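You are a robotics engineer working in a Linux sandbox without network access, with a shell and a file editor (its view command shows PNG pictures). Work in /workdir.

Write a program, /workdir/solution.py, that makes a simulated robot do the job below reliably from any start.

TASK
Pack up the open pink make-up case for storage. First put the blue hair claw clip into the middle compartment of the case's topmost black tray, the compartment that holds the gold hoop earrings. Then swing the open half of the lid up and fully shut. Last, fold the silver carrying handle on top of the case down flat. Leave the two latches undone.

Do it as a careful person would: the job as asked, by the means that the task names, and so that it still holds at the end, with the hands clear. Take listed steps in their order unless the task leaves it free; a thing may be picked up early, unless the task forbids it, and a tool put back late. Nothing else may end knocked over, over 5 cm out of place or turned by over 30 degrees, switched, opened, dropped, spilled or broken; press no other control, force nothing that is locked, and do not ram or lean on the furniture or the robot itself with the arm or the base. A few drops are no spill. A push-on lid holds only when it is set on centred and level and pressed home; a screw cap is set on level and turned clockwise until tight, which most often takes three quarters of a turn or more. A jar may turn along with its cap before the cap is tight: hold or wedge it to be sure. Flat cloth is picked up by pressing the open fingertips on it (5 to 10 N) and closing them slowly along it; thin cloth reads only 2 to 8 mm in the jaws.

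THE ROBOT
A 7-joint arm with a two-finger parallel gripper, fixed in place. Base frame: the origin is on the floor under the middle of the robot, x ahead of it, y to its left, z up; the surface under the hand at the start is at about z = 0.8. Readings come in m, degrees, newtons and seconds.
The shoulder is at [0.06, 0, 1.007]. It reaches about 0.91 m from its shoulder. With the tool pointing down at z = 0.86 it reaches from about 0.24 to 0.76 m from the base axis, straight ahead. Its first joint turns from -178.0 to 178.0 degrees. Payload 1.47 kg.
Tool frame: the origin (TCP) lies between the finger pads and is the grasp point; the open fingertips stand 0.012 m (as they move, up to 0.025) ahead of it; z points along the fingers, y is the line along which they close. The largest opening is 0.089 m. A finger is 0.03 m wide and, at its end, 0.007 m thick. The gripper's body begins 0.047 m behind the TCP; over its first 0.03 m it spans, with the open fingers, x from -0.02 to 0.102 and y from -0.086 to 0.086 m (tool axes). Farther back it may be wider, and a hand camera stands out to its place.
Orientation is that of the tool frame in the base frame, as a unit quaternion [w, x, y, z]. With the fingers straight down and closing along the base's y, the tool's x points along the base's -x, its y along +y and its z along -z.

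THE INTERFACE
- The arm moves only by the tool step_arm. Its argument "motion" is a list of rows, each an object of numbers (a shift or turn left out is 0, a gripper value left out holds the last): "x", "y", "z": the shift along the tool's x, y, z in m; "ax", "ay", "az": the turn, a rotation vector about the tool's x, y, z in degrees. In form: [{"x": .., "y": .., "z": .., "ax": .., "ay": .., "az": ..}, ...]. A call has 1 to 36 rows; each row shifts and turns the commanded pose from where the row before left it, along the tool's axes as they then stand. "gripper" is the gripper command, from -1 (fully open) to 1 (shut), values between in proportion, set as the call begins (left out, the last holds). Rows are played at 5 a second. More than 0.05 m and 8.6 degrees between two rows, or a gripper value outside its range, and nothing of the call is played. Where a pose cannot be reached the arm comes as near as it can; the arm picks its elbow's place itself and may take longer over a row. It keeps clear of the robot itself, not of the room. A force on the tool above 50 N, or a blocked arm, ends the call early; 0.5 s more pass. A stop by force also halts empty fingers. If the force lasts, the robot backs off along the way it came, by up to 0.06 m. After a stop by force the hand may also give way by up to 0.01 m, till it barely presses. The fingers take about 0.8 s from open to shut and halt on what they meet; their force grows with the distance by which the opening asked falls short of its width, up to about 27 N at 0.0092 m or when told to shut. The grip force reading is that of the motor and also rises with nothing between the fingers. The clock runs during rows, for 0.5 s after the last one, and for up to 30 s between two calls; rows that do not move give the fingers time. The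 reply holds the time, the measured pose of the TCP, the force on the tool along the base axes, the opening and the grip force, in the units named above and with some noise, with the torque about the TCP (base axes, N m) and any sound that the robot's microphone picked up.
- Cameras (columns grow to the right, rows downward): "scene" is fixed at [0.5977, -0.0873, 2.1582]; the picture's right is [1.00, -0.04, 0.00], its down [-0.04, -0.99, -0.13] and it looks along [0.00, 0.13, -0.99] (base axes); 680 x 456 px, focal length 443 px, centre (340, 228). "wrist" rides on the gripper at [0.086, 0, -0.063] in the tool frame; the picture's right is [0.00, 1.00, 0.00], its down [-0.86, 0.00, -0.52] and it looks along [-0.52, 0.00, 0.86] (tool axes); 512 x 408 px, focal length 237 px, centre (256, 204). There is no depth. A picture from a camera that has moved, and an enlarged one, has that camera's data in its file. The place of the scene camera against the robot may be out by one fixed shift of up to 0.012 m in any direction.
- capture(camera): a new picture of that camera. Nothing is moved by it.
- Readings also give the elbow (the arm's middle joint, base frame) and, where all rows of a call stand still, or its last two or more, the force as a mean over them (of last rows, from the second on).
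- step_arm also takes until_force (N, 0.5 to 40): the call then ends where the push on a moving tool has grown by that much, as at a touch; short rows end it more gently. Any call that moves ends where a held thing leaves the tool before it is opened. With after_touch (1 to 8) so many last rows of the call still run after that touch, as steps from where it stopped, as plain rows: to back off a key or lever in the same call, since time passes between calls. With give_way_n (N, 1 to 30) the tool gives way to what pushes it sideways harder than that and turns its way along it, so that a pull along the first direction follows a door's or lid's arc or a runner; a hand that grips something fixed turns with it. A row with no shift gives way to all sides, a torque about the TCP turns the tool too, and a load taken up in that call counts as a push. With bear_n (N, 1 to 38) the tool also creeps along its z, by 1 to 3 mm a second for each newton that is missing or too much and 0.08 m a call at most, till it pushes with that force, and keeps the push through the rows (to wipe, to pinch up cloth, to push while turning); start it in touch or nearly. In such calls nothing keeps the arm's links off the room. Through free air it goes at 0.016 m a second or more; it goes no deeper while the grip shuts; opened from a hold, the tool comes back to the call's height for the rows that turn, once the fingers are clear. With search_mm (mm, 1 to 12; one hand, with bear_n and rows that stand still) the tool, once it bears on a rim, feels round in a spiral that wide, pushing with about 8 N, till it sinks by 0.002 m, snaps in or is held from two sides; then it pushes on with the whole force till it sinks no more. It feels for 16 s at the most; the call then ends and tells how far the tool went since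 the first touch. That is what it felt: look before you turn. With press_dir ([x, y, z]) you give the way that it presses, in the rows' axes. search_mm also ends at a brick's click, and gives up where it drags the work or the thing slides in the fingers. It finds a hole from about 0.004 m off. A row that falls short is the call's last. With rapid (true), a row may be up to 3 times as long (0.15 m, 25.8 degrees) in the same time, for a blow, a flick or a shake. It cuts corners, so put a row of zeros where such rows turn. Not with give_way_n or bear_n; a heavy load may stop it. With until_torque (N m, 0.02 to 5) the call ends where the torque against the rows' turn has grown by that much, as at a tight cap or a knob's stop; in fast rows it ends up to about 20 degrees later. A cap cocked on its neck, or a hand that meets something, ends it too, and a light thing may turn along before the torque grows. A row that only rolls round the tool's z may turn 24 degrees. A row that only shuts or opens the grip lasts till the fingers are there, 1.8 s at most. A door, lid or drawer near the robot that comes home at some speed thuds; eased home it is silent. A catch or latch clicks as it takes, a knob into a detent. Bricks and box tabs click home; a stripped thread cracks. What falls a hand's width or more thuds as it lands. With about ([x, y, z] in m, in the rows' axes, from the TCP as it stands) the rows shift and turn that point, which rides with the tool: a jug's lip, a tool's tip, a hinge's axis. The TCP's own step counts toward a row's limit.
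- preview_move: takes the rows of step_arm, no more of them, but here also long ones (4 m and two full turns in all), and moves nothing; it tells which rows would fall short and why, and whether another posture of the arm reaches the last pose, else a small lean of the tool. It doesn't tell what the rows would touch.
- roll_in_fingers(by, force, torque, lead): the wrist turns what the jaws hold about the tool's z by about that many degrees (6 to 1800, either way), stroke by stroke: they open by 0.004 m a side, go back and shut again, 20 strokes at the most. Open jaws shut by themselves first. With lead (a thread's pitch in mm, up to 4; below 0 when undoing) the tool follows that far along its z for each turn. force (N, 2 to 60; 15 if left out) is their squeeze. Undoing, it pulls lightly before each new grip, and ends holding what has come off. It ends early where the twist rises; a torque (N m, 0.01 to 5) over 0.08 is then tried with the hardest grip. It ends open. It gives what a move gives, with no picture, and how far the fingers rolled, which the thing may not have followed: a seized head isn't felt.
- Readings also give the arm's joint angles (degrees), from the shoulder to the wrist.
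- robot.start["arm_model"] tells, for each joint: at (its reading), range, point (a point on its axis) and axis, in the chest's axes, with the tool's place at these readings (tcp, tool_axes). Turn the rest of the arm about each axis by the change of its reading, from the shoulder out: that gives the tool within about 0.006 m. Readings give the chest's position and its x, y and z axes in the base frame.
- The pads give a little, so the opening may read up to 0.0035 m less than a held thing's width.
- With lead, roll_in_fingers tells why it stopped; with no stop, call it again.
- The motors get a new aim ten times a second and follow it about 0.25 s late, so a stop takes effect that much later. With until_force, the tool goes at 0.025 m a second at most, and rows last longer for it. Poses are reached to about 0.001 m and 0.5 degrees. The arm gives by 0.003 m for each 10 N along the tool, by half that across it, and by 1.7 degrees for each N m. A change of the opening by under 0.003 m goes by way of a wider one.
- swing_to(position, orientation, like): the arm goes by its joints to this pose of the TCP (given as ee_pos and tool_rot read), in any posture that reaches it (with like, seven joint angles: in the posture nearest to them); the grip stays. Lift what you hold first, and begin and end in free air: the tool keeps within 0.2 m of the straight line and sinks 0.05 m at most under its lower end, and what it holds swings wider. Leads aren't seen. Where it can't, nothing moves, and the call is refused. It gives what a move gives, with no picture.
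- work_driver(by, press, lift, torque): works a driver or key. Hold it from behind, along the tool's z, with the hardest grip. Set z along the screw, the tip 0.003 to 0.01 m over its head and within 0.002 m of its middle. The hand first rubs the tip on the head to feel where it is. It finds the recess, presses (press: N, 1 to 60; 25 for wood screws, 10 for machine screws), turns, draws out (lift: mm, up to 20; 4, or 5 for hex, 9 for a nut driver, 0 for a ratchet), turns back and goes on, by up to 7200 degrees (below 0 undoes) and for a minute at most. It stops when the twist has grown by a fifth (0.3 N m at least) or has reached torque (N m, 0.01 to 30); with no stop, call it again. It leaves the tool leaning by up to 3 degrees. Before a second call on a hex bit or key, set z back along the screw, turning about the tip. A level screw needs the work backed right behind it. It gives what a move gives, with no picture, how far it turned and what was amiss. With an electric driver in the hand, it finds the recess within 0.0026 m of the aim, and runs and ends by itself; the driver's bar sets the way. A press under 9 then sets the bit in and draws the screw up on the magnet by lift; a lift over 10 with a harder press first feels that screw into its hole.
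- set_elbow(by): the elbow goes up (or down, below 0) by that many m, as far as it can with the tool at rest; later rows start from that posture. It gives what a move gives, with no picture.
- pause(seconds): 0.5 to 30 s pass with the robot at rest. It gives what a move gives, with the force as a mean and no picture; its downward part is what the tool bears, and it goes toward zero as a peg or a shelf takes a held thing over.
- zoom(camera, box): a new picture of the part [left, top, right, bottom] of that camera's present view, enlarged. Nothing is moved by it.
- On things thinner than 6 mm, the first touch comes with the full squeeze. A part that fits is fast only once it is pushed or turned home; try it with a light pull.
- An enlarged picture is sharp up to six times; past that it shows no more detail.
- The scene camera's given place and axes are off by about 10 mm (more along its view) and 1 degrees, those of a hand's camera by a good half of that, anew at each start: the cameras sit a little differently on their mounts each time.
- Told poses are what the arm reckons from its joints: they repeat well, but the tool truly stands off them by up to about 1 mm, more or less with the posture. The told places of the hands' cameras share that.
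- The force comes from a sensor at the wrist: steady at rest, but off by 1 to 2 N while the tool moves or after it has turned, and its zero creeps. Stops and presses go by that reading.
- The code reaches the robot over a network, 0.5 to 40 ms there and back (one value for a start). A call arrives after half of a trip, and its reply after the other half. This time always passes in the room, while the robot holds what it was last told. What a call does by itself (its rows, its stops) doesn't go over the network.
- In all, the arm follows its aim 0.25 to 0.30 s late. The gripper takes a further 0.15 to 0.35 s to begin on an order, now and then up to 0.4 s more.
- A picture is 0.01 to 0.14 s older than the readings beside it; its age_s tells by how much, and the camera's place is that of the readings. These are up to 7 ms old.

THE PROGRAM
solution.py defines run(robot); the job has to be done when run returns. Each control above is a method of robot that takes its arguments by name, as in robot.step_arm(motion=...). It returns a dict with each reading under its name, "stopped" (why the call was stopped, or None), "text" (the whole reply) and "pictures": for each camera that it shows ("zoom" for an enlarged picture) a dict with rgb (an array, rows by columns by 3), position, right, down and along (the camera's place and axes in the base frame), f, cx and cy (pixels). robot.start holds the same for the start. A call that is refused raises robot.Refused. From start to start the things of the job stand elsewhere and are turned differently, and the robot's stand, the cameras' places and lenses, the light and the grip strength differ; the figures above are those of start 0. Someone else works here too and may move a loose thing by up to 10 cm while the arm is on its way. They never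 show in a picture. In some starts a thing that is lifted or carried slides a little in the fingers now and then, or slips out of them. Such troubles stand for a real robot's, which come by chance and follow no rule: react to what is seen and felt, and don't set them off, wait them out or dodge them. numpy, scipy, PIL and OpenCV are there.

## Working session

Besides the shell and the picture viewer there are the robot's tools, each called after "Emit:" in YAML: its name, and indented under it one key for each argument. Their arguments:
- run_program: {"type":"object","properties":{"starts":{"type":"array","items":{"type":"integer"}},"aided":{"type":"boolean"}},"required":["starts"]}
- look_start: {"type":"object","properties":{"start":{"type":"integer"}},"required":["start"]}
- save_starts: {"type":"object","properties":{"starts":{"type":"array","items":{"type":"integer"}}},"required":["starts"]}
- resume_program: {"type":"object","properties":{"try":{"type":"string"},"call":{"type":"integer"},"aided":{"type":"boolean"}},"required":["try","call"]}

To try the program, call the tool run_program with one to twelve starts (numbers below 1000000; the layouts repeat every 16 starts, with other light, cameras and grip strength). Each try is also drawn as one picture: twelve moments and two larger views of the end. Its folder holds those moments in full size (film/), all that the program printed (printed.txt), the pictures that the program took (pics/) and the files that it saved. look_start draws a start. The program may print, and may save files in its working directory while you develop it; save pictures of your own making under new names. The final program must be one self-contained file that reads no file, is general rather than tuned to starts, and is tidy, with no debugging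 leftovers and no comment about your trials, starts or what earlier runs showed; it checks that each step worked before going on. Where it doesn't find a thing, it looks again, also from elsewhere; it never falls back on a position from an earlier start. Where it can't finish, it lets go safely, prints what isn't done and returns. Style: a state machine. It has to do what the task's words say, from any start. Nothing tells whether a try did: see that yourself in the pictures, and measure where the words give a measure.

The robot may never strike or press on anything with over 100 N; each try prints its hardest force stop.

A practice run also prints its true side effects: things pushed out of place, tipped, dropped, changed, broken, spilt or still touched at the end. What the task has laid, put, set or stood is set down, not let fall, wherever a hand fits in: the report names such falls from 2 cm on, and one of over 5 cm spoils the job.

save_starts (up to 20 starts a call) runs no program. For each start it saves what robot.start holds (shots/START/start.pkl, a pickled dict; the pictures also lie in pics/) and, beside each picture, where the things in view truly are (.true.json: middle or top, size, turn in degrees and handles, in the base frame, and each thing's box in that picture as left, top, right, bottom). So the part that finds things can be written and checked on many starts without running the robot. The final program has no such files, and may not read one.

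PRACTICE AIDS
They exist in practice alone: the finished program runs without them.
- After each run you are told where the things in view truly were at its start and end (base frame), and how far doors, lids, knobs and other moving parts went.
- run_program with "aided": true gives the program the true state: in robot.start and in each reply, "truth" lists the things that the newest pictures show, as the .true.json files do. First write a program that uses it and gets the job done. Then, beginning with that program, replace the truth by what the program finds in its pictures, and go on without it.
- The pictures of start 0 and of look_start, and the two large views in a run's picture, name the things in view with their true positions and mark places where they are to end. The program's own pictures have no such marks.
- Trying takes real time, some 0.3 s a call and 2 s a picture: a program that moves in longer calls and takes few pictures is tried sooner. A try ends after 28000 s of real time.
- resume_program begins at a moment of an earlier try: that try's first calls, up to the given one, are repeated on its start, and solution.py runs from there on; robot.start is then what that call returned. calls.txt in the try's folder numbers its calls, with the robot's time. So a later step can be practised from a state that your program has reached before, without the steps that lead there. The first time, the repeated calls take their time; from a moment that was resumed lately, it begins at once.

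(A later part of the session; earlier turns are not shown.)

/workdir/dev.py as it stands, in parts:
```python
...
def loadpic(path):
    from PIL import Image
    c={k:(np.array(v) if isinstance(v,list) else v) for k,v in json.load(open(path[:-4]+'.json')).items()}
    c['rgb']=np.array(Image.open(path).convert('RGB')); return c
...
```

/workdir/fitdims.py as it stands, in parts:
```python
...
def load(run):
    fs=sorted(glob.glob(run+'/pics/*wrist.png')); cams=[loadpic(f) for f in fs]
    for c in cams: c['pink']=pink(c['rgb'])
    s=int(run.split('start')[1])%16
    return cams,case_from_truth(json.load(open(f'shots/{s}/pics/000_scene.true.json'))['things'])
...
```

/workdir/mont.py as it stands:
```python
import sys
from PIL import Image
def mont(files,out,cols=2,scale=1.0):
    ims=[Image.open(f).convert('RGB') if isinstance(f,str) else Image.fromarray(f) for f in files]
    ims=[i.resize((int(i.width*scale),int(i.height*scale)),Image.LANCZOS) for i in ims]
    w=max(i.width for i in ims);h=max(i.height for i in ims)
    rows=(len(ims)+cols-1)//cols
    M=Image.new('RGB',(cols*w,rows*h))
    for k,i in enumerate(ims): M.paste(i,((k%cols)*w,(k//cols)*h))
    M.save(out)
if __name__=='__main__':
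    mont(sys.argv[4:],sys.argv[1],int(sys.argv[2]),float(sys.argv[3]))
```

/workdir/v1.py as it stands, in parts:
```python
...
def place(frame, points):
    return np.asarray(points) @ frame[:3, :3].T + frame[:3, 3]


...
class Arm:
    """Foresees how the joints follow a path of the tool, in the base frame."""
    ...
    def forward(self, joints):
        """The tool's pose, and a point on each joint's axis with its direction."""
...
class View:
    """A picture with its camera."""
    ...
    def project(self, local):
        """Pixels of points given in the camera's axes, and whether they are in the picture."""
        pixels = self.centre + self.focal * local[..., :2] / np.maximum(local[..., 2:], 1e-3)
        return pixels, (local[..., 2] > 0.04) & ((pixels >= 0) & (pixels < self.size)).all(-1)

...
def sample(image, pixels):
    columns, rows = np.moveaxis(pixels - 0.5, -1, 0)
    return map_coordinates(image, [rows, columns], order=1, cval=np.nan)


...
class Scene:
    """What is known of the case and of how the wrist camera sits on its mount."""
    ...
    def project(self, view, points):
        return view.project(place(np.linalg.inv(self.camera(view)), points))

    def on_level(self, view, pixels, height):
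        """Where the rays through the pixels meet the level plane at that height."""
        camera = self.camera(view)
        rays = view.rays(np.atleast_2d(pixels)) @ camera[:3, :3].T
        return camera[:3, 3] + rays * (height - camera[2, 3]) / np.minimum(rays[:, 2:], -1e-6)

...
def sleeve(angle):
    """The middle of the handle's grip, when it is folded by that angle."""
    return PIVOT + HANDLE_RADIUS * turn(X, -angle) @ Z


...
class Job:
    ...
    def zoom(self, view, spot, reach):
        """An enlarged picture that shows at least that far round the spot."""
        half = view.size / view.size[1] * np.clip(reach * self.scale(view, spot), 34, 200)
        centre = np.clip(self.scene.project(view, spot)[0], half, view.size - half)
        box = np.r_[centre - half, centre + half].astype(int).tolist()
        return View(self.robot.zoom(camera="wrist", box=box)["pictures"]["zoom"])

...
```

Emit:
run_program:
  starts: [0,2,8,9,10,12]

```text
start 0: the program ran to its end; ended at 348 s after 146 calls; force stops 0; side effects: none; picture: runs/009_start0/film.png
truly, at the start (base frame, m): hair claw clip middle [0.459, 0.215, 0.816], turned -31.0 degrees; lift-out tray jewellery compartment top [0.722, 0.17, 1.121], turned 0.0 degrees; make-up case plain lid middle [0.722, -0.151, 0.992], turned to 92.0 degrees (shut 0.0, open 92.0); make-up case handle middle [0.722, 0.191, 1.324], turned to 0.0 degrees (shut 0.0, open 88.0); blotting sheet box middle [0.603, 0.136, 1.132], turned -1.0 degrees; make-up case left latch middle [0.582, 0.206, 1.288], turned to 120.0 degrees (shut 0.0, open 120.0); nail gem box middle [0.603, 0.204, 1.132], turned 1.0 degrees; eyeshadow palette lid middle [0.656, 0.108, 1.052], turned to -0.0 degrees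 (shut 0.0, open 120.0); eyeshadow palette middle [0.656, 0.108, 1.043], turned 1.0 degrees; hoop earring middle [0.727, 0.133, 1.123], turned 10.0 degrees; lift-out tray middle [0.722, 0.17, 1.144], turned 0.0 degrees; hoop earring middle [0.718, 0.201, 1.123], turned -90.0 degrees; earring card middle [0.722, 0.198, 1.121], turned 14.0 degrees; make-up case upper plain-side tray middle [0.722, 0.107, 1.045], slid to 0.0 (shut 0.0, open 0.115); make-up case handle lid middle [0.722, 0.268, 1.14], turned to -0.0 degrees (shut 0.0, open 92.0); make-up case upper handle-side tray middle [0.722, 0.232, 1.045], slid to 0.0 (shut 0.0, open 0.115)
truly, at the end (base frame, m): make-up case plain lid middle [0.722, 0.071, 1.139], turned to -0.0 degrees (shut 0.0, open 92.0); make-up case handle middle [0.722, 0.247, 1.27], turned to 88.0 degrees (shut 0.0, open 88.0); make-up case left latch middle [0.582, 0.206, 1.288], turned to 120.0 degrees (shut 0.0, open 120.0); lift-out tray middle [0.722, 0.17, 1.144], turned 0.0 degrees; make-up case handle lid middle [0.722, 0.268, 1.14], turned to -0.0 degrees (shut 0.0, open 92.0)
truly, parts that move: make-up case plain lid turns from 0 (shut) to 92 (open) degrees: 92 at the start, -0 to 92 on the way, -0 at the end; make-up case handle turns from 0 (shut) to 88 (open) degrees: 0 at the start, 0 to 88 on the way, 88 at the end; make-up case left latch turns from 0 (shut) to 120 (open) degrees: 120 at the start, 120 to 120 on the way, 120 at the end; eyeshadow palette lid turns from 0 (shut) to 120 (open) degrees: -0 at the start, -0 to -0 on the way, -0 at the end; make-up case upper plain-side tray slides from 0 (shut) to 115 (open) mm: 0 at the start, 0 to 0 on the way, 0 at the end; make-up case handle lid turns from 0 (shut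) to 92 (open) degrees: -0 at the start, -0 to -0 on the way, -0 at the end; make-up case upper handle-side tray slides from 0 (shut) to 115 (open) mm: 0 at the start, 0 to 0 on the way, 0 at the end; hair claw jaw turns from 0 (shut) to 50 (open) degrees: -0 at the start, -0 to 2.4 on the way, -0 at the end
[-0.0002 -0.001   0.0082] True [0.3, -0.3, 0.9]
STATE seek_clip 68.8 [17.0, 20.0, -31.0, 66.0, 54.0, 75.0, 113.0]
clip [ 0.0117 -0.0045  0.337 ] 237 1.37
STATE check_lid 77.6 [25.0, -8.0, -22.0, 96.0, 20.0, 46.0, -31.0]
lid [ 7.21000e-01  1.71800e-01  8.00800e-01 -2.02000e-02  9.16441e+01] [15 51 18  0 40]
STATE shut_lid 79.9 [6.0, -57.0, 4.0, 137.0, -7.0, 43.0, 12.0]
swept [-0.2, -0.2, 0.1]
home [ 0.0008 -0.002  -0.0012] True [-0.1, -0.2, 0.1]
STATE check_lid 116.2 [14.0, -52.0, -14.0, 152.0, 16.0, 11.0, -29.0]
lid [0.721  0.1721 0.8008 0.1405 0.1979] [15 51 13 27 50]
STATE check_handle 118.0 [-9.0, -59.0, 11.0, 136.0, 11.0, 43.0, -1.0]
handle 54.25
STATE fold_handle 121.8 [23.0, -12.0, -18.0, 92.0, 40.0, 50.0, -49.0]
swept (45, 70) [0.0, 0.0, 0.4]
home [-0.0001  0.0002 -0.0017] True [0.1, -0.4, 0.7]
STATE check_handle 145.2 [37.0, 13.0, -26.0, 56.0, 10.0, 64.0, -68.0]
handle 81.5
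STATE fold_handle 148.0 [35.0, -14.0, -28.0, 92.0, 36.0, 47.0, -48.0]
swept (45, 70) [0.4, -0.1, -0.6]
home [-0.0006  0.0001 -0.0016] True [0.1, -0.3, 0.7]
STATE check_handle 171.1 [49.0, 16.0, -44.0, 56.0, 19.0, 64.0, -72.0]
handle 82.75
STATE fold_handle 173.9 [56.0, -18.0, -42.0, 93.0, 24.0, 45.0, -40.0]
swept (45, 70) [0.4, -0.7, 0.4]
home [ 0.0002 -0.0003 -0.0021] True [0.8, 0.5, 0.5]
STATE check_handle 197.1 [64.0, 26.0, -79.0, 54.0, 43.0, 71.0, -80.0]
handle 82.0
STATE fold_handle 205.2 [90.0, 32.0, -126.0, 88.0, 87.0, 82.0, -63.0]
swept (45, 70) [0.1, 0.5, 0.0]
home [-0.0023  0.0001 -0.0016] True [0.0, -0.2, 0.7]
STATE check_handle 229.3 [65.0, 38.0, -101.0, 54.0, 67.0, 80.0, -86.0]
handle 81.5
STATE fold_handle 233.0 [93.0, 30.0, -126.0, 88.0, 85.0, 80.0, -63.0]
swept (45, 70) [0.5, 0.2, 0.3]
home [-0.0004  0.0011 -0.0014] True [0.0, -0.1, 0.4]
STATE check_handle 256.1 [64.0, 37.0, -99.0, 54.0, 65.0, 79.0, -85.0]
handle 81.75
STATE fold_handle 259.8 [94.0, 30.0, -126.0, 88.0, 84.0, 79.0, -63.0]
swept (45, 70) [-0.1, -0.1, 0.7]
home [-0.0005 -0.0011 -0.002 ] True [0.3, -0.1, 0.0]
STATE check_handle 283.9 [63.0, 36.0, -97.0, 52.0, 64.0, 79.0, -85.0]
handle 81.75
STATE fold_handle 287.7 [97.0, 28.0, -127.0, 88.0, 82.0, 77.0, -63.0]
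swept (45, 70) [0.2, -0.4, 0.4]
home [ 0.      0.001  -0.0013] True [0.0, -0.4, 0.4]
STATE check_handle 311.6 [64.0, 33.0, -92.0, 54.0, 58.0, 76.0, -84.0]
handle 81.75
STATE fold_handle 319.7 [86.0, 35.0, -126.0, 88.0, 91.0, 86.0, -63.0]
swept (45, 70) [0.2, -0.1, -0.2]
home [-0.0003 -0.001  -0.002 ] True [0.3, 0.2, 0.9]
Not done: handle folded

start 2: the program ran to its end; ended at 347 s after 147 calls; force stops 0; side effects: none; picture: runs/009_start2/film.png
truly, at the start (base frame, m): hair claw clip middle [0.435, 0.097, 0.816], turned -124.0 degrees; lift-out tray jewellery compartment top [0.631, -0.32, 1.121], turned -45.0 degrees; make-up case plain lid middle [0.404, -0.547, 0.992], turned to 92.0 degrees (shut 0.0, open 92.0); make-up case handle middle [0.646, -0.305, 1.324], turned to 0.0 degrees (shut 0.0, open 88.0); make-up case left latch middle [0.557, -0.195, 1.288], turned to 120.0 degrees (shut 0.0, open 120.0); nail gem box middle [0.571, -0.211, 1.132], turned -44.0 degrees; blotting sheet box middle [0.523, -0.26, 1.132], turned -46.0 degrees; eyeshadow palette lid middle [0.54, -0.317, 1.052], turned to -0.0 degrees (shut 0.0, open 120.0); eyeshadow palette middle [0.54, -0.317, 1.043], turned -44.0 degrees; hair claw jaw middle [0.445, 0.09, 0.814], turned to -0.0 degrees (shut 0.0, open 50.0); hoop earring middle [0.65, -0.295, 1.123], turned -135.0 degrees; lift-out tray middle [0.631, -0.32, 1.144], turned -45.0 degrees
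truly, at the end (base frame, m): make-up case plain lid middle [0.561, -0.39, 1.139], turned to -0.0 degrees (shut 0.0, open 92.0); make-up case handle middle [0.686, -0.265, 1.27], turned to 88.0 degrees (shut 0.0, open 88.0); make-up case left latch middle [0.557, -0.195, 1.288], turned to 120.0 degrees (shut 0.0, open 120.0); lift-out tray middle [0.631, -0.32, 1.144], turned -45.0 degrees; make-up case handle lid middle [0.7, -0.25, 1.14], turned to -0.0 degrees (shut 0.0, open 92.0)
truly, parts that move: make-up case plain lid turns from 0 (shut) to 92 (open) degrees: 92 at the start, -0 to 92 on the way, -0 at the end; make-up case handle turns from 0 (shut) to 88 (open) degrees: 0 at the start, 0 to 88 on the way, 88 at the end; make-up case left latch turns from 0 (shut) to 120 (open) degrees: 120 at the start, 120 to 120 on the way, 120 at the end; eyeshadow palette lid turns from 0 (shut) to 120 (open) degrees: -0 at the start, -0 to -0 on the way, -0 at the end; hair claw jaw turns from 0 (shut) to 50 (open) degrees: -0 at the start, -0 to -0 on the way, -0 at the end; make-up case handle lid turns from 0 (shut) to 92 (open) degrees: -0 at the start, -0 to -0 on the way, -0 at the end; make-up case upper plain-side tray slides from 0 (shut) to 115 (open) mm: 0 at the start, 0 to 0 on the way, 0 at the end; make-up case upper handle-side tray slides from 0 (shut) to 115 (open) mm: 0 at the start, 0 to 0 on the way, 0 at the end
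02  0.0021] True [-0.4, 0.0, 0.4]
STATE seek_clip 66.7 [-5.0, 16.0, -57.0, 75.0, 58.0, 76.0, 110.0]
clip [ 0.0128 -0.0057  0.337 ] 33 1.47
STATE check_lid 75.0 [12.0, -20.0, -45.0, 102.0, -1.0, 44.0, -17.0]
lid [  0.6312  -0.3198   0.8009 -45.2047  91.0836] [12 51 19  0 47]
STATE shut_lid 77.5 [-21.0, -61.0, -2.0, 137.0, -26.0, 52.0, 29.0]
swept [0.1, 0.1, 0.2]
home [ 0.0003 -0.0016 -0.0016] True [-0.7, -0.6, 0.1]
STATE check_lid 115.6 [-49.0, -58.0, 1.0, 154.0, 44.0, 20.0, -47.0]
lid [  0.6318  -0.319    0.8009 -44.9606   0.2199] [14 51 14 26 49]
STATE check_handle 118.6 [-29.0, -62.0, 1.0, 137.0, -18.0, 49.0, 22.0]
handle 55.75
STATE fold_handle 122.3 [19.0, -28.0, -42.0, 99.0, 8.0, 42.0, -29.0]
swept (45, 70) [0.1, 0.1, 0.0]
home [-0.0019 -0.0002 -0.002 ] True [-0.3, -0.4, 0.8]
STATE check_handle 153.3 [92.0, -20.0, -93.0, 64.0, -35.0, 67.0, -47.0]
handle 80.25
STATE fold_handle 156.1 [41.0, -41.0, -50.0, 99.0, -22.0, 43.0, -10.0]
swept (45, 70) [-0.2, -0.1, 0.1]
home [-0.0016 -0.0003 -0.002 ] True [0.1, -0.2, 0.7]
STATE check_handle 181.9 [92.0, -21.0, -92.0, 64.0, -37.0, 67.0, -46.0]
handle 80.0
STATE fold_handle 184.7 [42.0, -42.0, -50.0, 99.0, -25.0, 44.0, -9.0]
swept (45, 70) [0.3, 0.3, 0.1]
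home [-0.002   0.0008 -0.0017] True [-0.2, -0.4, 0.5]
STATE check_handle 210.4 [92.0, -22.0, -90.0, 64.0, -38.0, 68.0, -46.0]
handle 80.25
STATE fold_handle 213.2 [42.0, -43.0, -50.0, 99.0, -26.0, 44.0, -7.0]
swept (45, 70) [-0.2, -0.2, 0.0]
home [-0.0007  0.0009 -0.0017] True [0.0, 0.0, 0.5]
STATE check_handle 236.3 [91.0, -22.0, -90.0, 64.0, -38.0, 67.0, -46.0]
handle 80.25
STATE fold_handle 239.1 [43.0, -43.0, -50.0, 99.0, -26.0, 44.0, -8.0]
swept (45, 70) [0.0, -0.5, 0.0]
home [-0.0007  0.0009 -0.0019] True [0.0, -0.3, 0.8]
STATE check_handle 262.4 [92.0, -22.0, -91.0, 64.0, -37.0, 67.0, -46.0]
handle 80.5
STATE fold_handle 265.2 [42.0, -42.0, -50.0, 98.0, -25.0, 44.0, -8.0]
swept (45, 70) [-0.1, -0.1, 0.1]
home [ 0.0007 -0.0007 -0.0024] True [-0.4, -0.3, 0.4]
STATE check_handle 290.7 [92.0, -23.0, -89.0, 64.0, -39.0, 68.0, -45.0]
handle 80.25
STATE fold_handle 293.5 [44.0, -43.0, -50.0, 98.0, -28.0, 45.0, -7.0]
swept (45, 70) [-0.2, 0.0, -0.1]
home [-0.0005 -0.0005 -0.0021] True [-0.1, -0.2, 0.5]
STATE check_handle 316.8 [92.0, -23.0, -89.0, 64.0, -40.0, 68.0, -45.0]
handle 80.25
STATE fold_handle 319.6 [44.0, -43.0, -50.0, 98.0, -28.0, 45.0, -7.0]
swept (45, 70) [0.0, 0.2, -0.2]
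home [-0.0017 -0.001  -0.0023] True [-0.1, 0.1, 0.4]
Not done: handle folded

start 8: the program ran to its end; ended at 346 s after 146 calls; force stops 0; side effects: none; picture: runs/009_start8/film.png
truly, at the start (base frame, m): hair claw clip middle [0.266, -0.064, 0.816], turned -174.0 degrees; lift-out tray jewellery compartment top [0.595, -0.355, 1.121], turned -45.0 degrees; make-up case plain lid middle [0.368, -0.582, 0.992], turned to 92.0 degrees (shut 0.0, open 92.0); make-up case handle middle [0.61, -0.34, 1.324], turned to 0.0 degrees (shut 0.0, open 88.0); make-up case left latch middle [0.522, -0.231, 1.288], turned to 120.0 degrees (shut 0.0, open 120.0); nail gem box middle [0.535, -0.247, 1.132], turned -44.0 degrees; blotting sheet box middle [0.487, -0.295, 1.132], turned -46.0 degrees; eyeshadow palette lid middle [0.505, -0.352, 1.052], turned to -0.0 degrees (shut 0.0, open 120.0); eyeshadow palette middle [0.505, -0.352, 1.043], turned -44.0 degrees; hair claw jaw middle [0.267, -0.076, 0.814], turned to -0.0 degrees (shut 0.0, open 50.0); hoop earring middle [0.614, -0.33, 1.123], turned -135.0 degrees; lift-out tray middle [0.595, -0.355, 1.144], turned -45.0 degrees; make-up case handle lid middle [0.665, -0.285, 1.14], turned to -0.0 degrees (shut 0.0, open 92.0); earring card middle [0.615, -0.335, 1.121], turned -31.0 degrees; hoop earring middle [0.573, -0.385, 1.123], turned -35.0 degrees
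truly, at the end (base frame, m): make-up case plain lid middle [0.525, -0.425, 1.139], turned to -0.0 degrees (shut 0.0, open 92.0); make-up case handle middle [0.65, -0.3, 1.27], turned to 88.0 degrees (shut 0.0, open 88.0); make-up case left latch middle [0.522, -0.231, 1.288], turned to 120.0 degrees (shut 0.0, open 120.0); lift-out tray middle [0.595, -0.355, 1.144], turned -45.0 degrees; make-up case handle lid middle [0.665, -0.285, 1.14], turned to -0.0 degrees (shut 0.0, open 92.0)
truly, parts that move: make-up case plain lid turns from 0 (shut) to 92 (open) degrees: 92 at the start, -0 to 92 on the way, -0 at the end; make-up case handle turns from 0 (shut) to 88 (open) degrees: 0 at the start, 0 to 88 on the way, 88 at the end; make-up case left latch turns from 0 (shut) to 120 (open) degrees: 120 at the start, 120 to 120 on the way, 120 at the end; eyeshadow palette lid turns from 0 (shut) to 120 (open) degrees: -0 at the start, -0 to -0 on the way, -0 at the end; hair claw jaw turns from 0 (shut) to 50 (open) degrees: -0 at the start, -0 to -0 on the way, -0 at the end; make-up case handle lid turns from 0 (shut) to 92 (open) degrees: -0 at the start, -0 to -0 on the way, -0 at the end; make-up case upper plain-side tray slides from 0 (shut) to 115 (open) mm: 0 at the start, 0 to 0 on the way, 0 at the end; make-up case upper handle-side tray slides from 0 (shut) to 115 (open) mm: 0 at the start, 0 to 0 on the way, 0 at the end
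rue [0.0, 0.3, 0.4]
STATE seek_clip 71.3 [-11.0, 20.0, -61.0, 72.0, 64.0, 84.0, 106.0]
clip [0.0184 0.0007 0.337 ] 48 1.5
STATE check_lid 79.7 [10.0, -21.0, -48.0, 101.0, 2.0, 46.0, -23.0]
lid [  0.5966  -0.3556   0.8001 -45.06    91.7398] [12 48 17  0 32]
STATE shut_lid 82.3 [-27.0, -65.0, -6.0, 138.0, -22.0, 50.0, 18.0]
swept [-0.3, -0.6, 0.4]
home [ 0.0002 -0.0015 -0.002 ] True [-0.7, -0.9, -0.1]
STATE check_lid 121.1 [-51.0, -56.0, -7.0, 151.0, 47.0, 25.0, -57.0]
lid [  0.5967  -0.3555   0.8001 -44.9526   0.1246] [13 48 12 26 52]
STATE check_handle 123.9 [-33.0, -64.0, -4.0, 138.0, -14.0, 49.0, 12.0]
handle 54.0
STATE fold_handle 127.7 [17.0, -30.0, -45.0, 98.0, 10.0, 45.0, -34.0]
swept (45, 70) [-0.9, -0.3, -0.2]
home [ 0.     -0.0006 -0.0015] True [-0.6, -0.5, 0.3]
STATE check_handle 155.7 [76.0, -8.0, -100.0, 70.0, -8.0, 60.0, -63.0]
handle 81.0
STATE fold_handle 159.0 [26.0, -35.0, -48.0, 98.0, -1.0, 44.0, -27.0]
swept (45, 70) [-0.7, -0.4, -0.3]
home [ 0.0003 -0.0009 -0.0017] True [-0.9, -0.5, 0.3]
STATE check_handle 184.9 [75.0, -12.0, -92.0, 70.0, -16.0, 62.0, -58.0]
handle 81.5
STATE fold_handle 187.7 [29.0, -38.0, -49.0, 98.0, -6.0, 44.0, -24.0]
swept (45, 70) [-0.6, -0.7, 0.1]
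home [-0.002   0.0005 -0.0014] True [-0.5, -0.8, 0.0]
STATE check_handle 211.3 [74.0, -14.0, -90.0, 70.0, -19.0, 62.0, -57.0]
handle 81.75
STATE fold_handle 214.1 [30.0, -38.0, -49.0, 98.0, -8.0, 44.0, -23.0]
swept (45, 70) [-0.9, -0.5, -0.2]
home [ 0.0006 -0.0001 -0.0016] True [-0.5, -0.3, 0.1]
STATE check_handle 237.4 [75.0, -15.0, -90.0, 69.0, -20.0, 62.0, -56.0]
handle 81.25
STATE fold_handle 240.2 [31.0, -38.0, -50.0, 98.0, -8.0, 45.0, -23.0]
swept (45, 70) [-1.2, -0.7, -0.3]
home [ 0.0005 -0.0001 -0.0017] True [-0.4, -0.8, 0.6]
STATE check_handle 264.1 [76.0, -15.0, -91.0, 69.0, -21.0, 63.0, -56.0]
handle 81.0
STATE fold_handle 266.9 [31.0, -39.0, -50.0, 98.0, -8.0, 45.0, -23.0]
swept (45, 70) [-0.5, -0.5, -0.3]
home [-0.0003  0.0004 -0.0013] True [-0.8, -0.7, 0.3]
STATE check_handle 290.0 [73.0, -15.0, -88.0, 70.0, -21.0, 61.0, -56.0]
handle 81.5
STATE fold_handle 292.8 [32.0, -39.0, -50.0, 98.0, -11.0, 45.0, -21.0]
swept (45, 70) [-0.5, -0.7, 0.0]
home [-0.0017 -0.0003 -0.0014] True [-0.5, -0.5, 0.3]
STATE check_handle 316.6 [76.0, -16.0, -89.0, 69.0, -23.0, 63.0, -55.0]
handle 81.0
STATE fold_handle 319.4 [33.0, -40.0, -50.0, 98.0, -12.0, 46.0, -20.0]
swept (45, 70) [-0.8, -1.2, 0.4]
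home [ 0.0004  0.0004 -0.0015] True [-0.4, -0.4, 0.6]
Not done: handle folded

start 9: the program ran to its end; ended at 199 s after 104 calls; force stops 0; side effects: none; picture: runs/009_start9/film.png
truly, at the start (base frame, m): hair claw clip middle [0.367, 0.099, 0.816], turned -163.0 degrees; lift-out tray jewellery compartment top [0.622, 0.17, 1.121], turned 0.0 degrees; make-up case plain lid middle [0.622, -0.151, 0.992], turned to 92.0 degrees (shut 0.0, open 92.0); make-up case handle middle [0.622, 0.191, 1.324], turned to 0.0 degrees (shut 0.0, open 88.0); blotting sheet box middle [0.503, 0.136, 1.132], turned -1.0 degrees; make-up case left latch middle [0.482, 0.206, 1.288], turned to 120.0 degrees (shut 0.0, open 120.0); nail gem box middle [0.503, 0.204, 1.132], turned 1.0 degrees; eyeshadow palette lid middle [0.556, 0.108, 1.052], turned to -0.0 degrees (shut 0.0, open 120.0); eyeshadow palette middle [0.556, 0.108, 1.043], turned 1.0 degrees; hoop earring middle [0.627, 0.133, 1.123], turned 10.0 degrees; lift-out tray middle [0.622, 0.17, 1.144], turned 0.0 degrees; hoop earring middle [0.618, 0.201, 1.123], turned -90.0 degrees; earring card middle [0.622, 0.198, 1.121], turned 14.0 degrees; make-up case upper plain-side tray middle [0.622, 0.107, 1.045], slid to 0.0 (shut 0.0, open 0.115); make-up case handle lid middle [0.622, 0.268, 1.14], turned to -0.0 degrees (shut 0.0, open 92.0); blusher compact lid middle [0.688, 0.108, 1.052], turned to -0.0 degrees (shut 0.0, open 120.0)
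truly, at the end (base frame, m): make-up case plain lid middle [0.622, 0.071, 1.139], turned to -0.0 degrees (shut 0.0, open 92.0); make-up case handle middle [0.622, 0.247, 1.27], turned to 88.0 degrees (shut 0.0, open 88.0); make-up case left latch middle [0.482, 0.206, 1.288], turned to 120.0 degrees (shut 0.0, open 120.0); lift-out tray middle [0.622, 0.17, 1.144], turned 0.0 degrees; make-up case handle lid middle [0.622, 0.268, 1.14], turned to -0.0 degrees (shut 0.0, open 92.0)
truly, parts that move: make-up case plain lid turns from 0 (shut) to 92 (open) degrees: 92 at the start, -0 to 92 on the way, -0 at the end; make-up case handle turns from 0 (shut) to 88 (open) degrees: 0 at the start, 0 to 88 on the way, 88 at the end; make-up case left latch turns from 0 (shut) to 120 (open) degrees: 120 at the start, 120 to 120 on the way, 120 at the end; eyeshadow palette lid turns from 0 (shut) to 120 (open) degrees: -0 at the start, -0 to -0 on the way, -0 at the end; make-up case upper plain-side tray slides from 0 (shut) to 115 (open) mm: 0 at the start, 0 to 0 on the way, 0 at the end; make-up case handle lid turns from 0 (shut) to 92 (open) degrees: -0 at the start, -0 to -0 on the way, -0 at the end; blusher compact lid turns from 0 (shut) to 120 (open) degrees: -0 at the start, -0 to -0 on the way, -0 at the end; make-up case upper handle-side tray slides from 0 (shut) to 115 (open) mm: 0 at the start, 0 to 0 on the way, 0 at the end
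STATE survey 0.0 [104.0, -37.0, -53.0, 83.0, -33.0, 117.0, -139.0]
survey [12 68 59  0 85]
STATE measure 1.7 [91.0, -36.0, -27.0, 71.0, -24.0, 139.0, -130.0]
measure [0.6214, 0.1687, 0.7998, -0.0348, 91.8194, -0.004, -0.0044, 0.0018, -0.0807, 0.3321, 0.018] [ 76 182 154   0 167]
STATE seek_clip 16.9 [12.0, -62.0, 10.0, 121.0, -6.0, 77.0, 109.0]
clip [-0.253  -0.0781  0.016 ] 195 1.58
STATE reach_clip 24.0 [43.0, -42.0, 3.0, 117.0, -9.0, 95.0, 43.0]
clip [-0.2554 -0.0772  0.016 ] 18 1.33
STATE pick_clip 33.6 [75.0, -81.0, -57.0, 167.0, -72.0, 75.0, -128.0]
grip 0.0239
STATE stow_clip 42.7 [75.0, -80.0, -56.0, 167.0, -71.0, 75.0, -128.0]
stow_clip: stopped in row 4: the held thing left the tool; the commanded pose is now the measured one
STATE seek_clip 53.0 [35.0, -66.0, -18.0, 147.0, -4.0, 62.0, 46.0]
clip [-0.2462 -0.049   0.013 ] 105 1.41
STATE reach_clip 57.9 [42.0, -43.0, 4.0, 117.0, -8.0, 95.0, 44.0]
clip [-0.2472 -0.0491  0.013 ] 105 1.46
STATE pick_clip 64.1 [14.0, -33.0, 29.0, 160.0, -12.0, 45.0, 120.0]
grip 0.0323
pick_clip: the clip slipped out
STATE seek_clip 73.3 [15.0, -33.0, 28.0, 160.0, -13.0, 44.0, 120.0]
clip [-0.2701 -0.004   0.013 ] 105 1.42
STATE reach_clip 79.3 [42.0, -43.0, 3.0, 117.0, -8.0, 95.0, 43.0]
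clip [-0.2707 -0.0048  0.013 ] 111 1.58
STATE pick_clip 84.8 [26.0, -21.0, 5.0, 150.0, 2.0, 51.0, 89.0]
grip 0.0308
STATE stow_clip 94.1 [25.0, -21.0, 6.0, 150.0, 3.0, 51.0, 89.0]
confirm [-1.000e-04 -1.000e-04  0.000e+00 -1.299e-01  0.000e+00] [ 0 45 16  0  0]
touch [-0.0004 -0.0007  0.0052] True [0.1, 0.3, 0.4]
STATE seek_clip 114.0 [17.0, -5.0, -22.0, 94.0, 42.0, 66.0, 114.0]
clip [ 0.0083 -0.0156  0.334 ] 60 1.43
STATE check_lid 122.4 [30.0, -29.0, -21.0, 114.0, 4.0, 46.0, -19.0]
lid [ 0.6211  0.1684  0.7998 -0.1594 91.236 ] [13 48 13  0 35]
STATE shut_lid 124.7 [8.0, -75.0, 5.0, 140.0, -7.0, 58.0, 13.0]
swept [0.3, -0.7, 0.2]
home [ 0.0004  0.0003 -0.0015] True [0.2, -0.5, 0.0]
STATE check_lid 163.8 [-16.0, -75.0, 0.0, 158.0, 44.0, 38.0, -48.0]
lid [0.6215 0.1692 0.7998 0.0091 0.2173] [13 49 11 26 55]
STATE check_handle 166.0 [-17.0, -78.0, 10.0, 139.0, 20.0, 62.0, -9.0]
handle 53.25
STATE fold_handle 169.6 [13.0, -30.0, -8.0, 108.0, 38.0, 50.0, -46.0]
swept (45, 70) [-0.1, 0.1, -0.4]
home [-0.0007  0.0002 -0.0027] True [-0.1, -0.7, 0.4]
STATE check_handle 193.2 [21.0, -9.0, 1.0, 82.0, -2.0, 59.0, -60.0]
handle 83.75
The case is packed.

start 10: the program ran to its end; ended at 142 s after 72 calls; force stops 0; side effects: none; picture: runs/009_start10/film.png
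truly, at the start (base frame, m): hair claw clip middle [0.487, -0.072, 0.816], turned -58.0 degrees; lift-out tray jewellery compartment top [0.595, -0.426, 1.121], turned -45.0 degrees; make-up case plain lid middle [0.368, -0.653, 0.992], turned to 92.0 degrees (shut 0.0, open 92.0); make-up case handle middle [0.61, -0.411, 1.324], turned to 0.0 degrees (shut 0.0, open 88.0); make-up case left latch middle [0.522, -0.301, 1.288], turned to 120.0 degrees (shut 0.0, open 120.0)
truly, at the end (base frame, m): make-up case plain lid middle [0.525, -0.496, 1.139], turned to -0.0 degrees (shut 0.0, open 92.0); make-up case handle middle [0.65, -0.371, 1.27], turned to 88.0 degrees (shut 0.0, open 88.0); make-up case left latch middle [0.522, -0.301, 1.288], turned to 120.0 degrees (shut 0.0, open 120.0); lift-out tray middle [0.595, -0.426, 1.144], turned -45.0 degrees; make-up case handle lid middle [0.665, -0.356, 1.14], turned to -0.0 degrees (shut 0.0, open 92.0)
truly, parts that move: make-up case plain lid turns from 0 (shut) to 92 (open) degrees: 92 at the start, -0 to 92 on the way, -0 at the end; make-up case handle turns from 0 (shut) to 88 (open) degrees: 0 at the start, 0 to 88 on the way, 88 at the end; make-up case left latch turns from 0 (shut) to 120 (open) degrees: 120 at the start, 120 to 120 on the way, 120 at the end; eyeshadow palette lid turns from 0 (shut) to 120 (open) degrees: -0 at the start, -0 to -0 on the way, -0 at the end; make-up case handle lid turns from 0 (shut) to 92 (open) degrees: -0 at the start, -0 to -0 on the way, -0 at the end; make-up case upper plain-side tray slides from 0 (shut) to 115 (open) mm: 0 at the start, 0 to 0 on the way, 0 at the end; make-up case upper handle-side tray slides from 0 (shut) to 115 (open) mm: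 0 at the start, 0 to 0 on the way, 0 at the end; make-up case lower plain-side tray slides from 0 (shut) to 115 (open) mm: 0 at the start, 0 to 0 on the way, 0 at the end
STATE survey 0.0 [53.0, -34.0, -18.0, 100.0, -11.0, 112.0, -146.0]
survey [  7  67 104   0   5]
STATE measure 1.2 [53.0, -27.0, -17.0, 74.0, -10.0, 132.0, -150.0]
measure [0.5967, -0.4249, 0.8005, -44.8327, 92.1747, -0.0004, -0.0044, -0.0016, -0.4375, -0.4285, -0.1902] [ 69 184 197   0  90]
STATE seek_clip 17.9 [-28.0, -48.0, -7.0, 120.0, -14.0, 64.0, 101.0]
clip [-0.3241  0.1788  0.016 ] 168 1.52
STATE reach_clip 25.2 [-0.0, -36.0, -16.0, 112.0, -17.0, 89.0, 28.0]
clip [-0.322   0.1788  0.016 ] 168 1.41
STATE pick_clip 29.8 [5.0, -2.0, -14.0, 131.0, -1.0, 51.0, 49.0]
grip 0.0242
STATE stow_clip 38.6 [5.0, -2.0, -13.0, 131.0, -1.0, 51.0, 49.0]
confirm [-0.0008 -0.0003 -0.     -0.2763  0.    ] [ 0 44 15  0  0]
touch [ 0.0001 -0.0001  0.0009] True [-0.2, -0.3, 0.8]
STATE seek_clip 60.8 [-39.0, 34.0, -46.0, 47.0, 73.0, 93.0, 109.0]
clip [0.0211 0.0004 0.337 ] 225 1.09
STATE check_lid 69.1 [-11.0, -2.0, -44.0, 88.0, 32.0, 55.0, -46.0]
lid [  0.5962  -0.4252   0.8005 -44.9254  91.5716] [16 51 14  0 36]
STATE shut_lid 71.6 [-39.0, -55.0, -9.0, 136.0, -7.0, 40.0, -0.0]
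swept [-0.2, -0.2, 0.0]
home [-0.0008 -0.0007 -0.0005] True [-0.5, -1.0, 0.3]
STATE check_lid 107.8 [-23.0, -50.0, -34.0, 145.0, 13.0, 14.0, -41.0]
lid [  0.5968  -0.4251   0.8005 -44.7531   0.122 ] [14 50 10 26 55]
STATE check_handle 109.6 [-50.0, -54.0, -3.0, 135.0, 6.0, 41.0, -10.0]
handle 0
STATE fold_handle 113.2 [-10.0, -7.0, -44.0, 83.0, 47.0, 61.0, -58.0]
swept (45, 70) [-0.2, 0.2, 0.2]
home [-0.0004  0.0009 -0.0019] True [-0.4, 0.1, 0.4]
STATE check_handle 136.2 [-2.0, 18.0, -53.0, 55.0, 33.0, 69.0, -85.0]
handle 85.75
The case is packed.

start 12: the program ran to its end; ended at 314 s after 147 calls; force stops 0; side effects: claw blue jaw is still touched; picture: runs/009_start12/film.png
truly, at the start (base frame, m): hair claw clip middle [0.305, -0.029, 0.816], turned -39.0 degrees; lift-out tray jewellery compartment top [0.631, -0.32, 1.121], turned -45.0 degrees; make-up case plain lid middle [0.404, -0.547, 0.992], turned to 92.0 degrees (shut 0.0, open 92.0); make-up case handle middle [0.646, -0.305, 1.324], turned to 0.0 degrees (shut 0.0, open 88.0); make-up case left latch middle [0.557, -0.195, 1.288], turned to 120.0 degrees (shut 0.0, open 120.0); nail gem box middle [0.571, -0.211, 1.132], turned -44.0 degrees; blotting sheet box middle [0.523, -0.26, 1.132], turned -46.0 degrees; eyeshadow palette lid middle [0.54, -0.317, 1.052], turned to -0.0 degrees (shut 0.0, open 120.0); hair claw jaw middle [0.314, -0.019, 0.814], turned to -0.0 degrees (shut 0.0, open 50.0); eyeshadow palette middle [0.54, -0.317, 1.043], turned -44.0 degrees; hoop earring middle [0.65, -0.295, 1.123], turned -135.0 degrees; lift-out tray middle [0.631, -0.32, 1.144], turned -45.0 degrees; mascara middle [0.52, -0.336, 0.984], turned 131.0 degrees; earring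 card middle [0.651, -0.3, 1.121], turned -31.0 degrees
truly, at the end (base frame, m): hair claw clip middle [0.126, -0.077, 0.758], turned 125.0 degrees; lift-out tray jewellery compartment top [0.631, -0.32, 1.121], turned -45.0 degrees; make-up case plain lid middle [0.404, -0.547, 0.992], turned to 92.0 degrees (shut 0.0, open 92.0); make-up case handle middle [0.646, -0.305, 1.324], turned to 0.0 degrees (shut 0.0, open 88.0); make-up case left latch middle [0.557, -0.195, 1.288], turned to 120.0 degrees (shut 0.0, open 120.0); blotting sheet box middle [0.523, -0.26, 1.132], turned -46.0 degrees; nail gem box middle [0.571, -0.211, 1.132], turned -44.0 degrees; eyeshadow palette lid middle [0.54, -0.317, 1.052], turned to -0.0 degrees (shut 0.0, open 120.0); lift-out tray middle [0.631, -0.32, 1.144], turned -45.0 degrees; eyeshadow palette middle [0.54, -0.317, 1.043], turned -44.0 degrees; hoop earring middle [0.608, -0.349, 1.123], turned -35.0 degrees; hoop earring middle [0.65, -0.295, 1.123], turned -135.0 degrees; earring card middle [0.651, -0.3, 1.121], turned -31.0 degrees; make-up case handle lid middle [0.7, -0.25, 1.14], turned to -0.0 degrees (shut 0.0, open 92.0)
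truly, parts that move: make-up case plain lid turns from 0 (shut) to 92 (open) degrees: 92 at the start, 92 to 92 on the way, 92 at the end; make-up case handle turns from 0 (shut) to 88 (open) degrees: 0 at the start, 0 to 0 on the way, 0 at the end; make-up case left latch turns from 0 (shut) to 120 (open) degrees: 120 at the start, 120 to 120 on the way, 120 at the end; eyeshadow palette lid turns from 0 (shut) to 120 (open) degrees: -0 at the start, -0 to -0 on the way, -0 at the end; hair claw jaw turns from 0 (shut) to 50 (open) degrees: -0 at the start, -0 to -0 on the way, -0 at the end; make-up case handle lid turns from 0 (shut) to 92 (open) degrees: -0 at the start, -0 to -0 on the way, -0 at the end; make-up case upper plain-side tray slides from 0 (shut) to 115 (open) mm: 0 at the start, 0 to 0 on the way, 0 at the end; make-up case upper handle-side tray slides from 0 (shut) to 115 (open) mm: 0 at the start, 0 to 0 on the way, 0 at the end
STATE survey 0.0 [90.0, -54.0, -32.0, 96.0, -33.0, 128.0, -132.0]
survey [ 11  75 112   0  45]
STATE measure 1.2 [89.0, -39.0, -27.0, 70.0, -27.0, 142.0, -135.0]
measure [0.6306, -0.3185, 0.7999, -44.9722, 91.9676, -0.0004, 0.0046, 0.0065, -0.3965, -0.1979, 0.1424] [ 69 192 204   0 142]
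STATE seek_clip 17.8 [20.0, -54.0, -9.0, 117.0, -44.0, 87.0, 138.0]
clip [-0.4358 -0.019   0.016 ] 6 1.32
STATE reach_clip 24.8 [48.0, -41.0, -28.0, 110.0, -33.0, 101.0, 63.0]
clip [-0.4343 -0.0191  0.016 ] 6 1.35
STATE pick_clip 29.3 [43.0, -60.0, -44.0, 162.0, -39.0, 74.0, 69.0]
grip 0.024
STATE stow_clip 38.2 [43.0, -60.0, -45.0, 162.0, -39.0, 73.0, 69.0]
stow_clip: stopped in row 14: the held thing left the tool; the commanded pose is now the measured one
STATE seek_clip 43.2 [40.0, -58.0, -32.0, 116.0, -50.0, 98.0, 41.0]
clip [-0.4945 -0.1662  0.0205] 216 3.57
clip [-0.4915 -0.1949  0.0205] 261 2.04
STATE reach_clip 55.0 [22.0, -88.0, -29.0, 141.0, -52.0, 103.0, 40.0]
STATE seek_clip 96.0 [-23.0, -65.0, -50.0, 162.0, -23.0, 87.0, 101.0]
clip [-0.4947 -0.1659  0.0205] 216 3.55
clip [-0.4915 -0.1941  0.0205] 261 2.04
STATE reach_clip 109.8 [9.0, -81.0, -30.0, 143.0, -46.0, 92.0, 32.0]
STATE seek_clip 151.7 [6.0, -73.0, -46.0, 162.0, -36.0, 98.0, -58.0]
clip [-0.4939 -0.1653  0.0205] 216 3.54
clip [-0.4914 -0.1946  0.0205] 261 2.06
STATE reach_clip 165.3 [-20.0, -68.0, -24.0, 146.0, -27.0, 75.0, 12.0]
STATE seek_clip 186.3 [-3.0, -70.0, -45.0, 163.0, -32.0, 94.0, -52.0]
clip [-0.4944 -0.1653  0.0205] 216 3.64
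clip [-0.4913 -0.1947  0.0205] 261 2.07
STATE reach_clip 199.5 [-24.0, -66.0, -22.0, 145.0, -24.0, 74.0, 9.0]
STATE seek_clip 216.1 [-3.0, -70.0, -45.0, 163.0, -33.0, 94.0, -52.0]
clip [-0.4941 -0.1649  0.0205] 216 3.63
clip [-0.4914 -0.1946  0.0205] 261 2.05
STATE reach_clip 229.2 [-23.0, -66.0, -22.0, 146.0, -25.0, 74.0, 10.0]
STATE seek_clip 246.6 [-2.0, -71.0, -45.0, 163.0, -33.0, 95.0, -51.0]
clip [-0.4943 -0.1658  0.0205] 216 3.61
clip [-0.4912 -0.1945  0.0205] 261 2.09
STATE reach_clip 259.7 [-23.0, -66.0, -23.0, 146.0, -25.0, 74.0, 10.0]
STATE seek_clip 276.6 [-2.0, -71.0, -46.0, 162.0, -33.0, 95.0, -51.0]
clip [-0.4945 -0.1653  0.0205] 216 3.57
clip [-0.491  -0.1943  0.0205] 261 2.05
STATE reach_clip 289.8 [-22.0, -66.0, -23.0, 146.0, -25.0, 74.0, 10.0]
Not done: clip stowed, lid shut, handle folded
```

```bash
cd /workdir && head -45 runs/009_start12/calls.txt | tail -28 | tr '\n' ';'; echo; head -66 runs/009_start9/calls.txt | tail -40 | tr '\n' ';'; echo; for s in 0 2 8; do head -16 runs/009_start$s/printed.txt | grep -v STATE | cut -c1-150; done; python3 mont.py /tmp/m1.png 4 0.75 $(for s in 0 2 8 10; do ls runs/009_start$s/pics/*zoom.png | tail -1; done) $(ls runs/009_start12/pics/*.png | grep -v scene | sed -n 7,14p)
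```

```text
18 24.8 s capture;19 24.8 s zoom;20 25.0 s preview_move;21 27.4 s step_arm;22 29.3 s step_arm;23 29.3 s capture;24 29.3 s zoom;25 30.1 s step_arm;26 34.2 s step_arm;27 36.7 s step_arm;28 38.2 s step_arm;29 39.1 s preview_move;30 42.2 s step_arm;31 43.2 s step_arm;32 46.1 s step_arm;33 46.1 s preview_move;34 47.8 s step_arm;35 47.8 s capture;36 47.9 s zoom;37 48.0 s preview_move;38 52.1 s step_arm;39 52.1 s capture;40 52.5 s preview_move;41 55.0 s step_arm;42 55.0 s capture;43 55.0 s zoom;44 85.0 s preview_move;45 92.8 s step_arm;
27 41.2 s step_arm;28 42.7 s step_arm;29 42.9 s preview_move;30 50.7 s step_arm;31 51.9 s step_arm;32 53.0 s step_arm;33 55.6 s step_arm;34 55.6 s preview_move;35 57.9 s step_arm;36 58.0 s capture;37 58.0 s zoom;38 58.4 s preview_move;39 61.8 s step_arm;40 64.1 s step_arm;41 64.1 s capture;42 64.2 s zoom;43 65.0 s step_arm;44 69.2 s step_arm;45 71.7 s step_arm;46 73.3 s step_arm;47 75.8 s step_arm;48 75.9 s preview_move;49 79.3 s step_arm;50 79.3 s capture;51 79.3 s zoom;52 79.5 s preview_move;53 82.4 s step_arm;54 84.8 s step_arm;55 84.8 s capture;56 84.8 s zoom;57 85.6 s step_arm;58 89.8 s step_arm;59 92.6 s step_arm;60 94.1 s step_arm;61 94.2 s preview_move;62 98.4 s step_arm;63 98.4 s capture;64 100.8 s step_arm;65 104.7 s step_arm;66 108.5 s step_arm;
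survey [  2  65 111   0 104]
measure [0.7212, 0.1722, 0.8008, 0.1114, 92.1354, 0.0027, 0.0006, -0.0072, 0.0628, -0.0106, -0.4536] [ 56 180 204   0 195]
clip [-0.2594  0.0495  0.016 ] 327 1.35
clip [-0.2617  0.0512  0.016 ] 330 1.53
grip 0.024
confirm [-0.0002 -0.      0.     -0.0906  0.    ] [ 0 43 17  0  0]
touch [-0.0002 -0.001   0.0082] True [0.3, -0.3, 0.9]
clip [ 0.0117 -0.0045  0.337 ] 237 1.37
survey [  5  68 112   0  47]
measure [0.6327, -0.3191, 0.8009, -44.968, 92.212, 0.0001, 0.006, -0.0037, -0.0805, -0.6012, -0.199] [ 65 188 205   0 146]
clip [-0.4266  0.1554  0.016 ] 99 1.45
clip [-0.4269  0.1543  0.016 ] 102 1.44
grip 0.0239
confirm [-5.000e-04 -1.000e-04 -0.000e+00 -1.558e-01  0.000e+00] [ 0 40 13  0  0]
touch [-0.0007  0.0002  0.0021] True [-0.4, 0.0, 0.4]
clip [ 0.0128 -0.0057  0.337 ] 33 1.47
survey [  5  74 112   0  33]
measure [0.5967, -0.3553, 0.8001, -44.9971, 92.0102, -0.0003, 0.0012, 0.0031, 0.4177, 0.594, -0.3171] [ 68 190 203   0 118]
clip [-0.4339 -0.0303  0.016 ] 51 1.33
clip [-0.4338 -0.0296  0.016 ] 48 1.3
grip 0.0241
confirm [ 0.0003  0.0002 -0.     -0.1126  0.    ] [ 0 41 15  0  0]
touch [0.0005 0.     0.0089] True [0.0, 0.3, 0.4]
clip [0.0184 0.0007 0.337 ] 48 1.5
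```

View /tmp/m1.png

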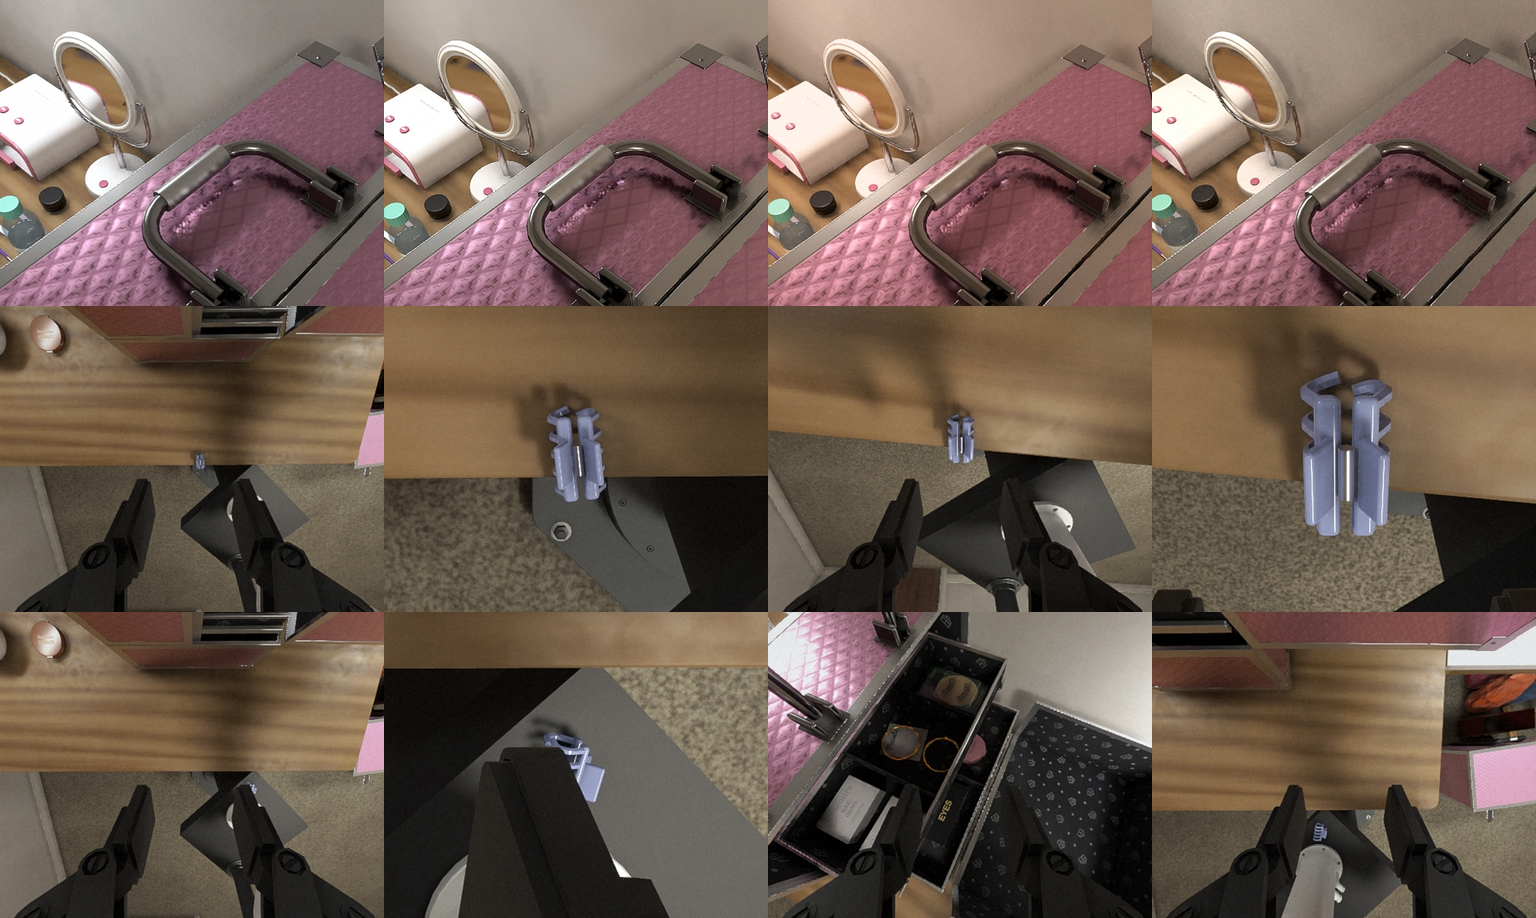

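```bash
cd /workdir && cat > /tmp/t.py <<'E'
import sys,re,glob,pickle; sys.path.insert(0,'/workdir')
import numpy as np, solution as S, dev
np.set_printoptions(precision=3,suppress=True,linewidth=200)
for s in (0,2,8,9,10):
    d=f'/workdir/runs/009_start{s}'; T=open(d+'/printed.txt').read()
    v=eval(re.search(r'measure (\[.*?\])',T).group(1)); l=[float(x) for x in re.findall(r'lid \[(.*?)\]',T)[-1].split()]; v[:5]=l
    sc=S.Scene(v); V=S.View(dev.loadpic(sorted(glob.glob(d+'/pics/*zoom.png'))[-1]))
    f=lambda a:np.nan_to_num(S.sample(V.pink,sc.project(V,S.sleeve(a)+np.outer(np.linspace(-.02,.02,9),S.X))[0])).mean()
    print(s,np.array([f(a) for a in range(50,104,2)]).round(2))
st=pickle.load(open('/workdir/shots/12/start.pkl','rb')); A=S.Arm(st); sc=S.Scene([0.6306,-0.3185,.8,-45,92,0,0,0,0,0,0])
print((np.linalg.inv(sc.case)@A.forward(np.radians([40,-58,-32,116,-50,98,41]))[0])[:3,3],S.place(np.linalg.inv(sc.case),[0.126,-0.077,0.758]))
st=pickle.load(open('/workdir/shots/9/start.pkl','rb')); A=S.Arm(st); sc=S.Scene([0.622,.17,.8,0,92,0,0,0,0,0,0])
print((np.linalg.inv(sc.case)@A.forward(np.radians([35,-66,-18,147,-4,62,46]))[0])[:3,3])
d='/workdir/runs/009_start12'; T=open(d+'/printed.txt').read(); sc=S.Scene(eval(re.search(r'measure (\[.*?\])',T).group(1)))
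fs=[f for f in sorted(glob.glob(d+'/pics/*.png')) if 'scene' not in f]
V=S.View(dev.loadpic(fs[6])); print('edge',sc.on_level(V,np.array([[10,211.],[250,211],[490,210]]),0))
V=S.View(dev.loadpic(fs[13])); print('right edge',sc.on_level(V,np.array([[392,60.],[388,255]]),0))
import cv2,mont
ims=[dev.loadpic(f)['rgb'] for f in (fs[3],fs[5],fs[12],fs[13])]; ims=[(255*(i/255)**.6).astype(np.uint8) for i in ims]; mont.mont(ims,'/tmp/m1.png',2,1.3)
E
python3 /tmp/t.py
```

```text
0 [-0.   -0.    0.    0.02  0.09  0.21  0.34  0.41  0.44  0.44  0.43  0.43  0.43  0.42  0.16  0.   -0.    0.01 -0.    0.    0.    0.01  0.05  0.15  0.41  0.49  0.5 ]
2 [-0.02 -0.01 -0.01 -0.01  0.01  0.11  0.27  0.4   0.43  0.43  0.43  0.43  0.42  0.37  0.06 -0.   -0.01 -0.   -0.01 -0.01 -0.    0.02  0.08  0.26  0.41  0.48  0.47]
8 [0.04 0.04 0.05 0.09 0.18 0.31 0.41 0.47 0.47 0.48 0.47 0.47 0.46 0.31 0.06 0.03 0.05 0.05 0.04 0.04 0.04 0.07 0.15 0.36 0.46 0.54 0.52]
9 [0.13 0.15 0.19 0.26 0.35 0.43 0.49 0.49 0.49 0.5  0.49 0.48 0.49 0.46 0.18 0.05 0.05 0.03 0.02 0.02 0.02 0.05 0.09 0.18 0.4  0.54 0.56]
10 [ 0.29  0.31  0.33  0.38  0.43  0.45  0.46  0.46  0.47  0.45  0.44  0.45  0.44  0.21  0.01 -0.    0.01  0.   -0.    0.01  0.02  0.05  0.11  0.27  0.42  0.51  0.49]
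[-0.268 -0.143  0.403] [-0.528 -0.186 -0.042]
[-0.279 -0.081  0.339]
edge [[-0.445  0.527  0.   ]
 [-0.449  0.016  0.   ]
 [-0.45  -0.492  0.   ]]
right edge [[-0.127 -0.459  0.   ]
 [-0.437 -0.469  0.   ]]
```

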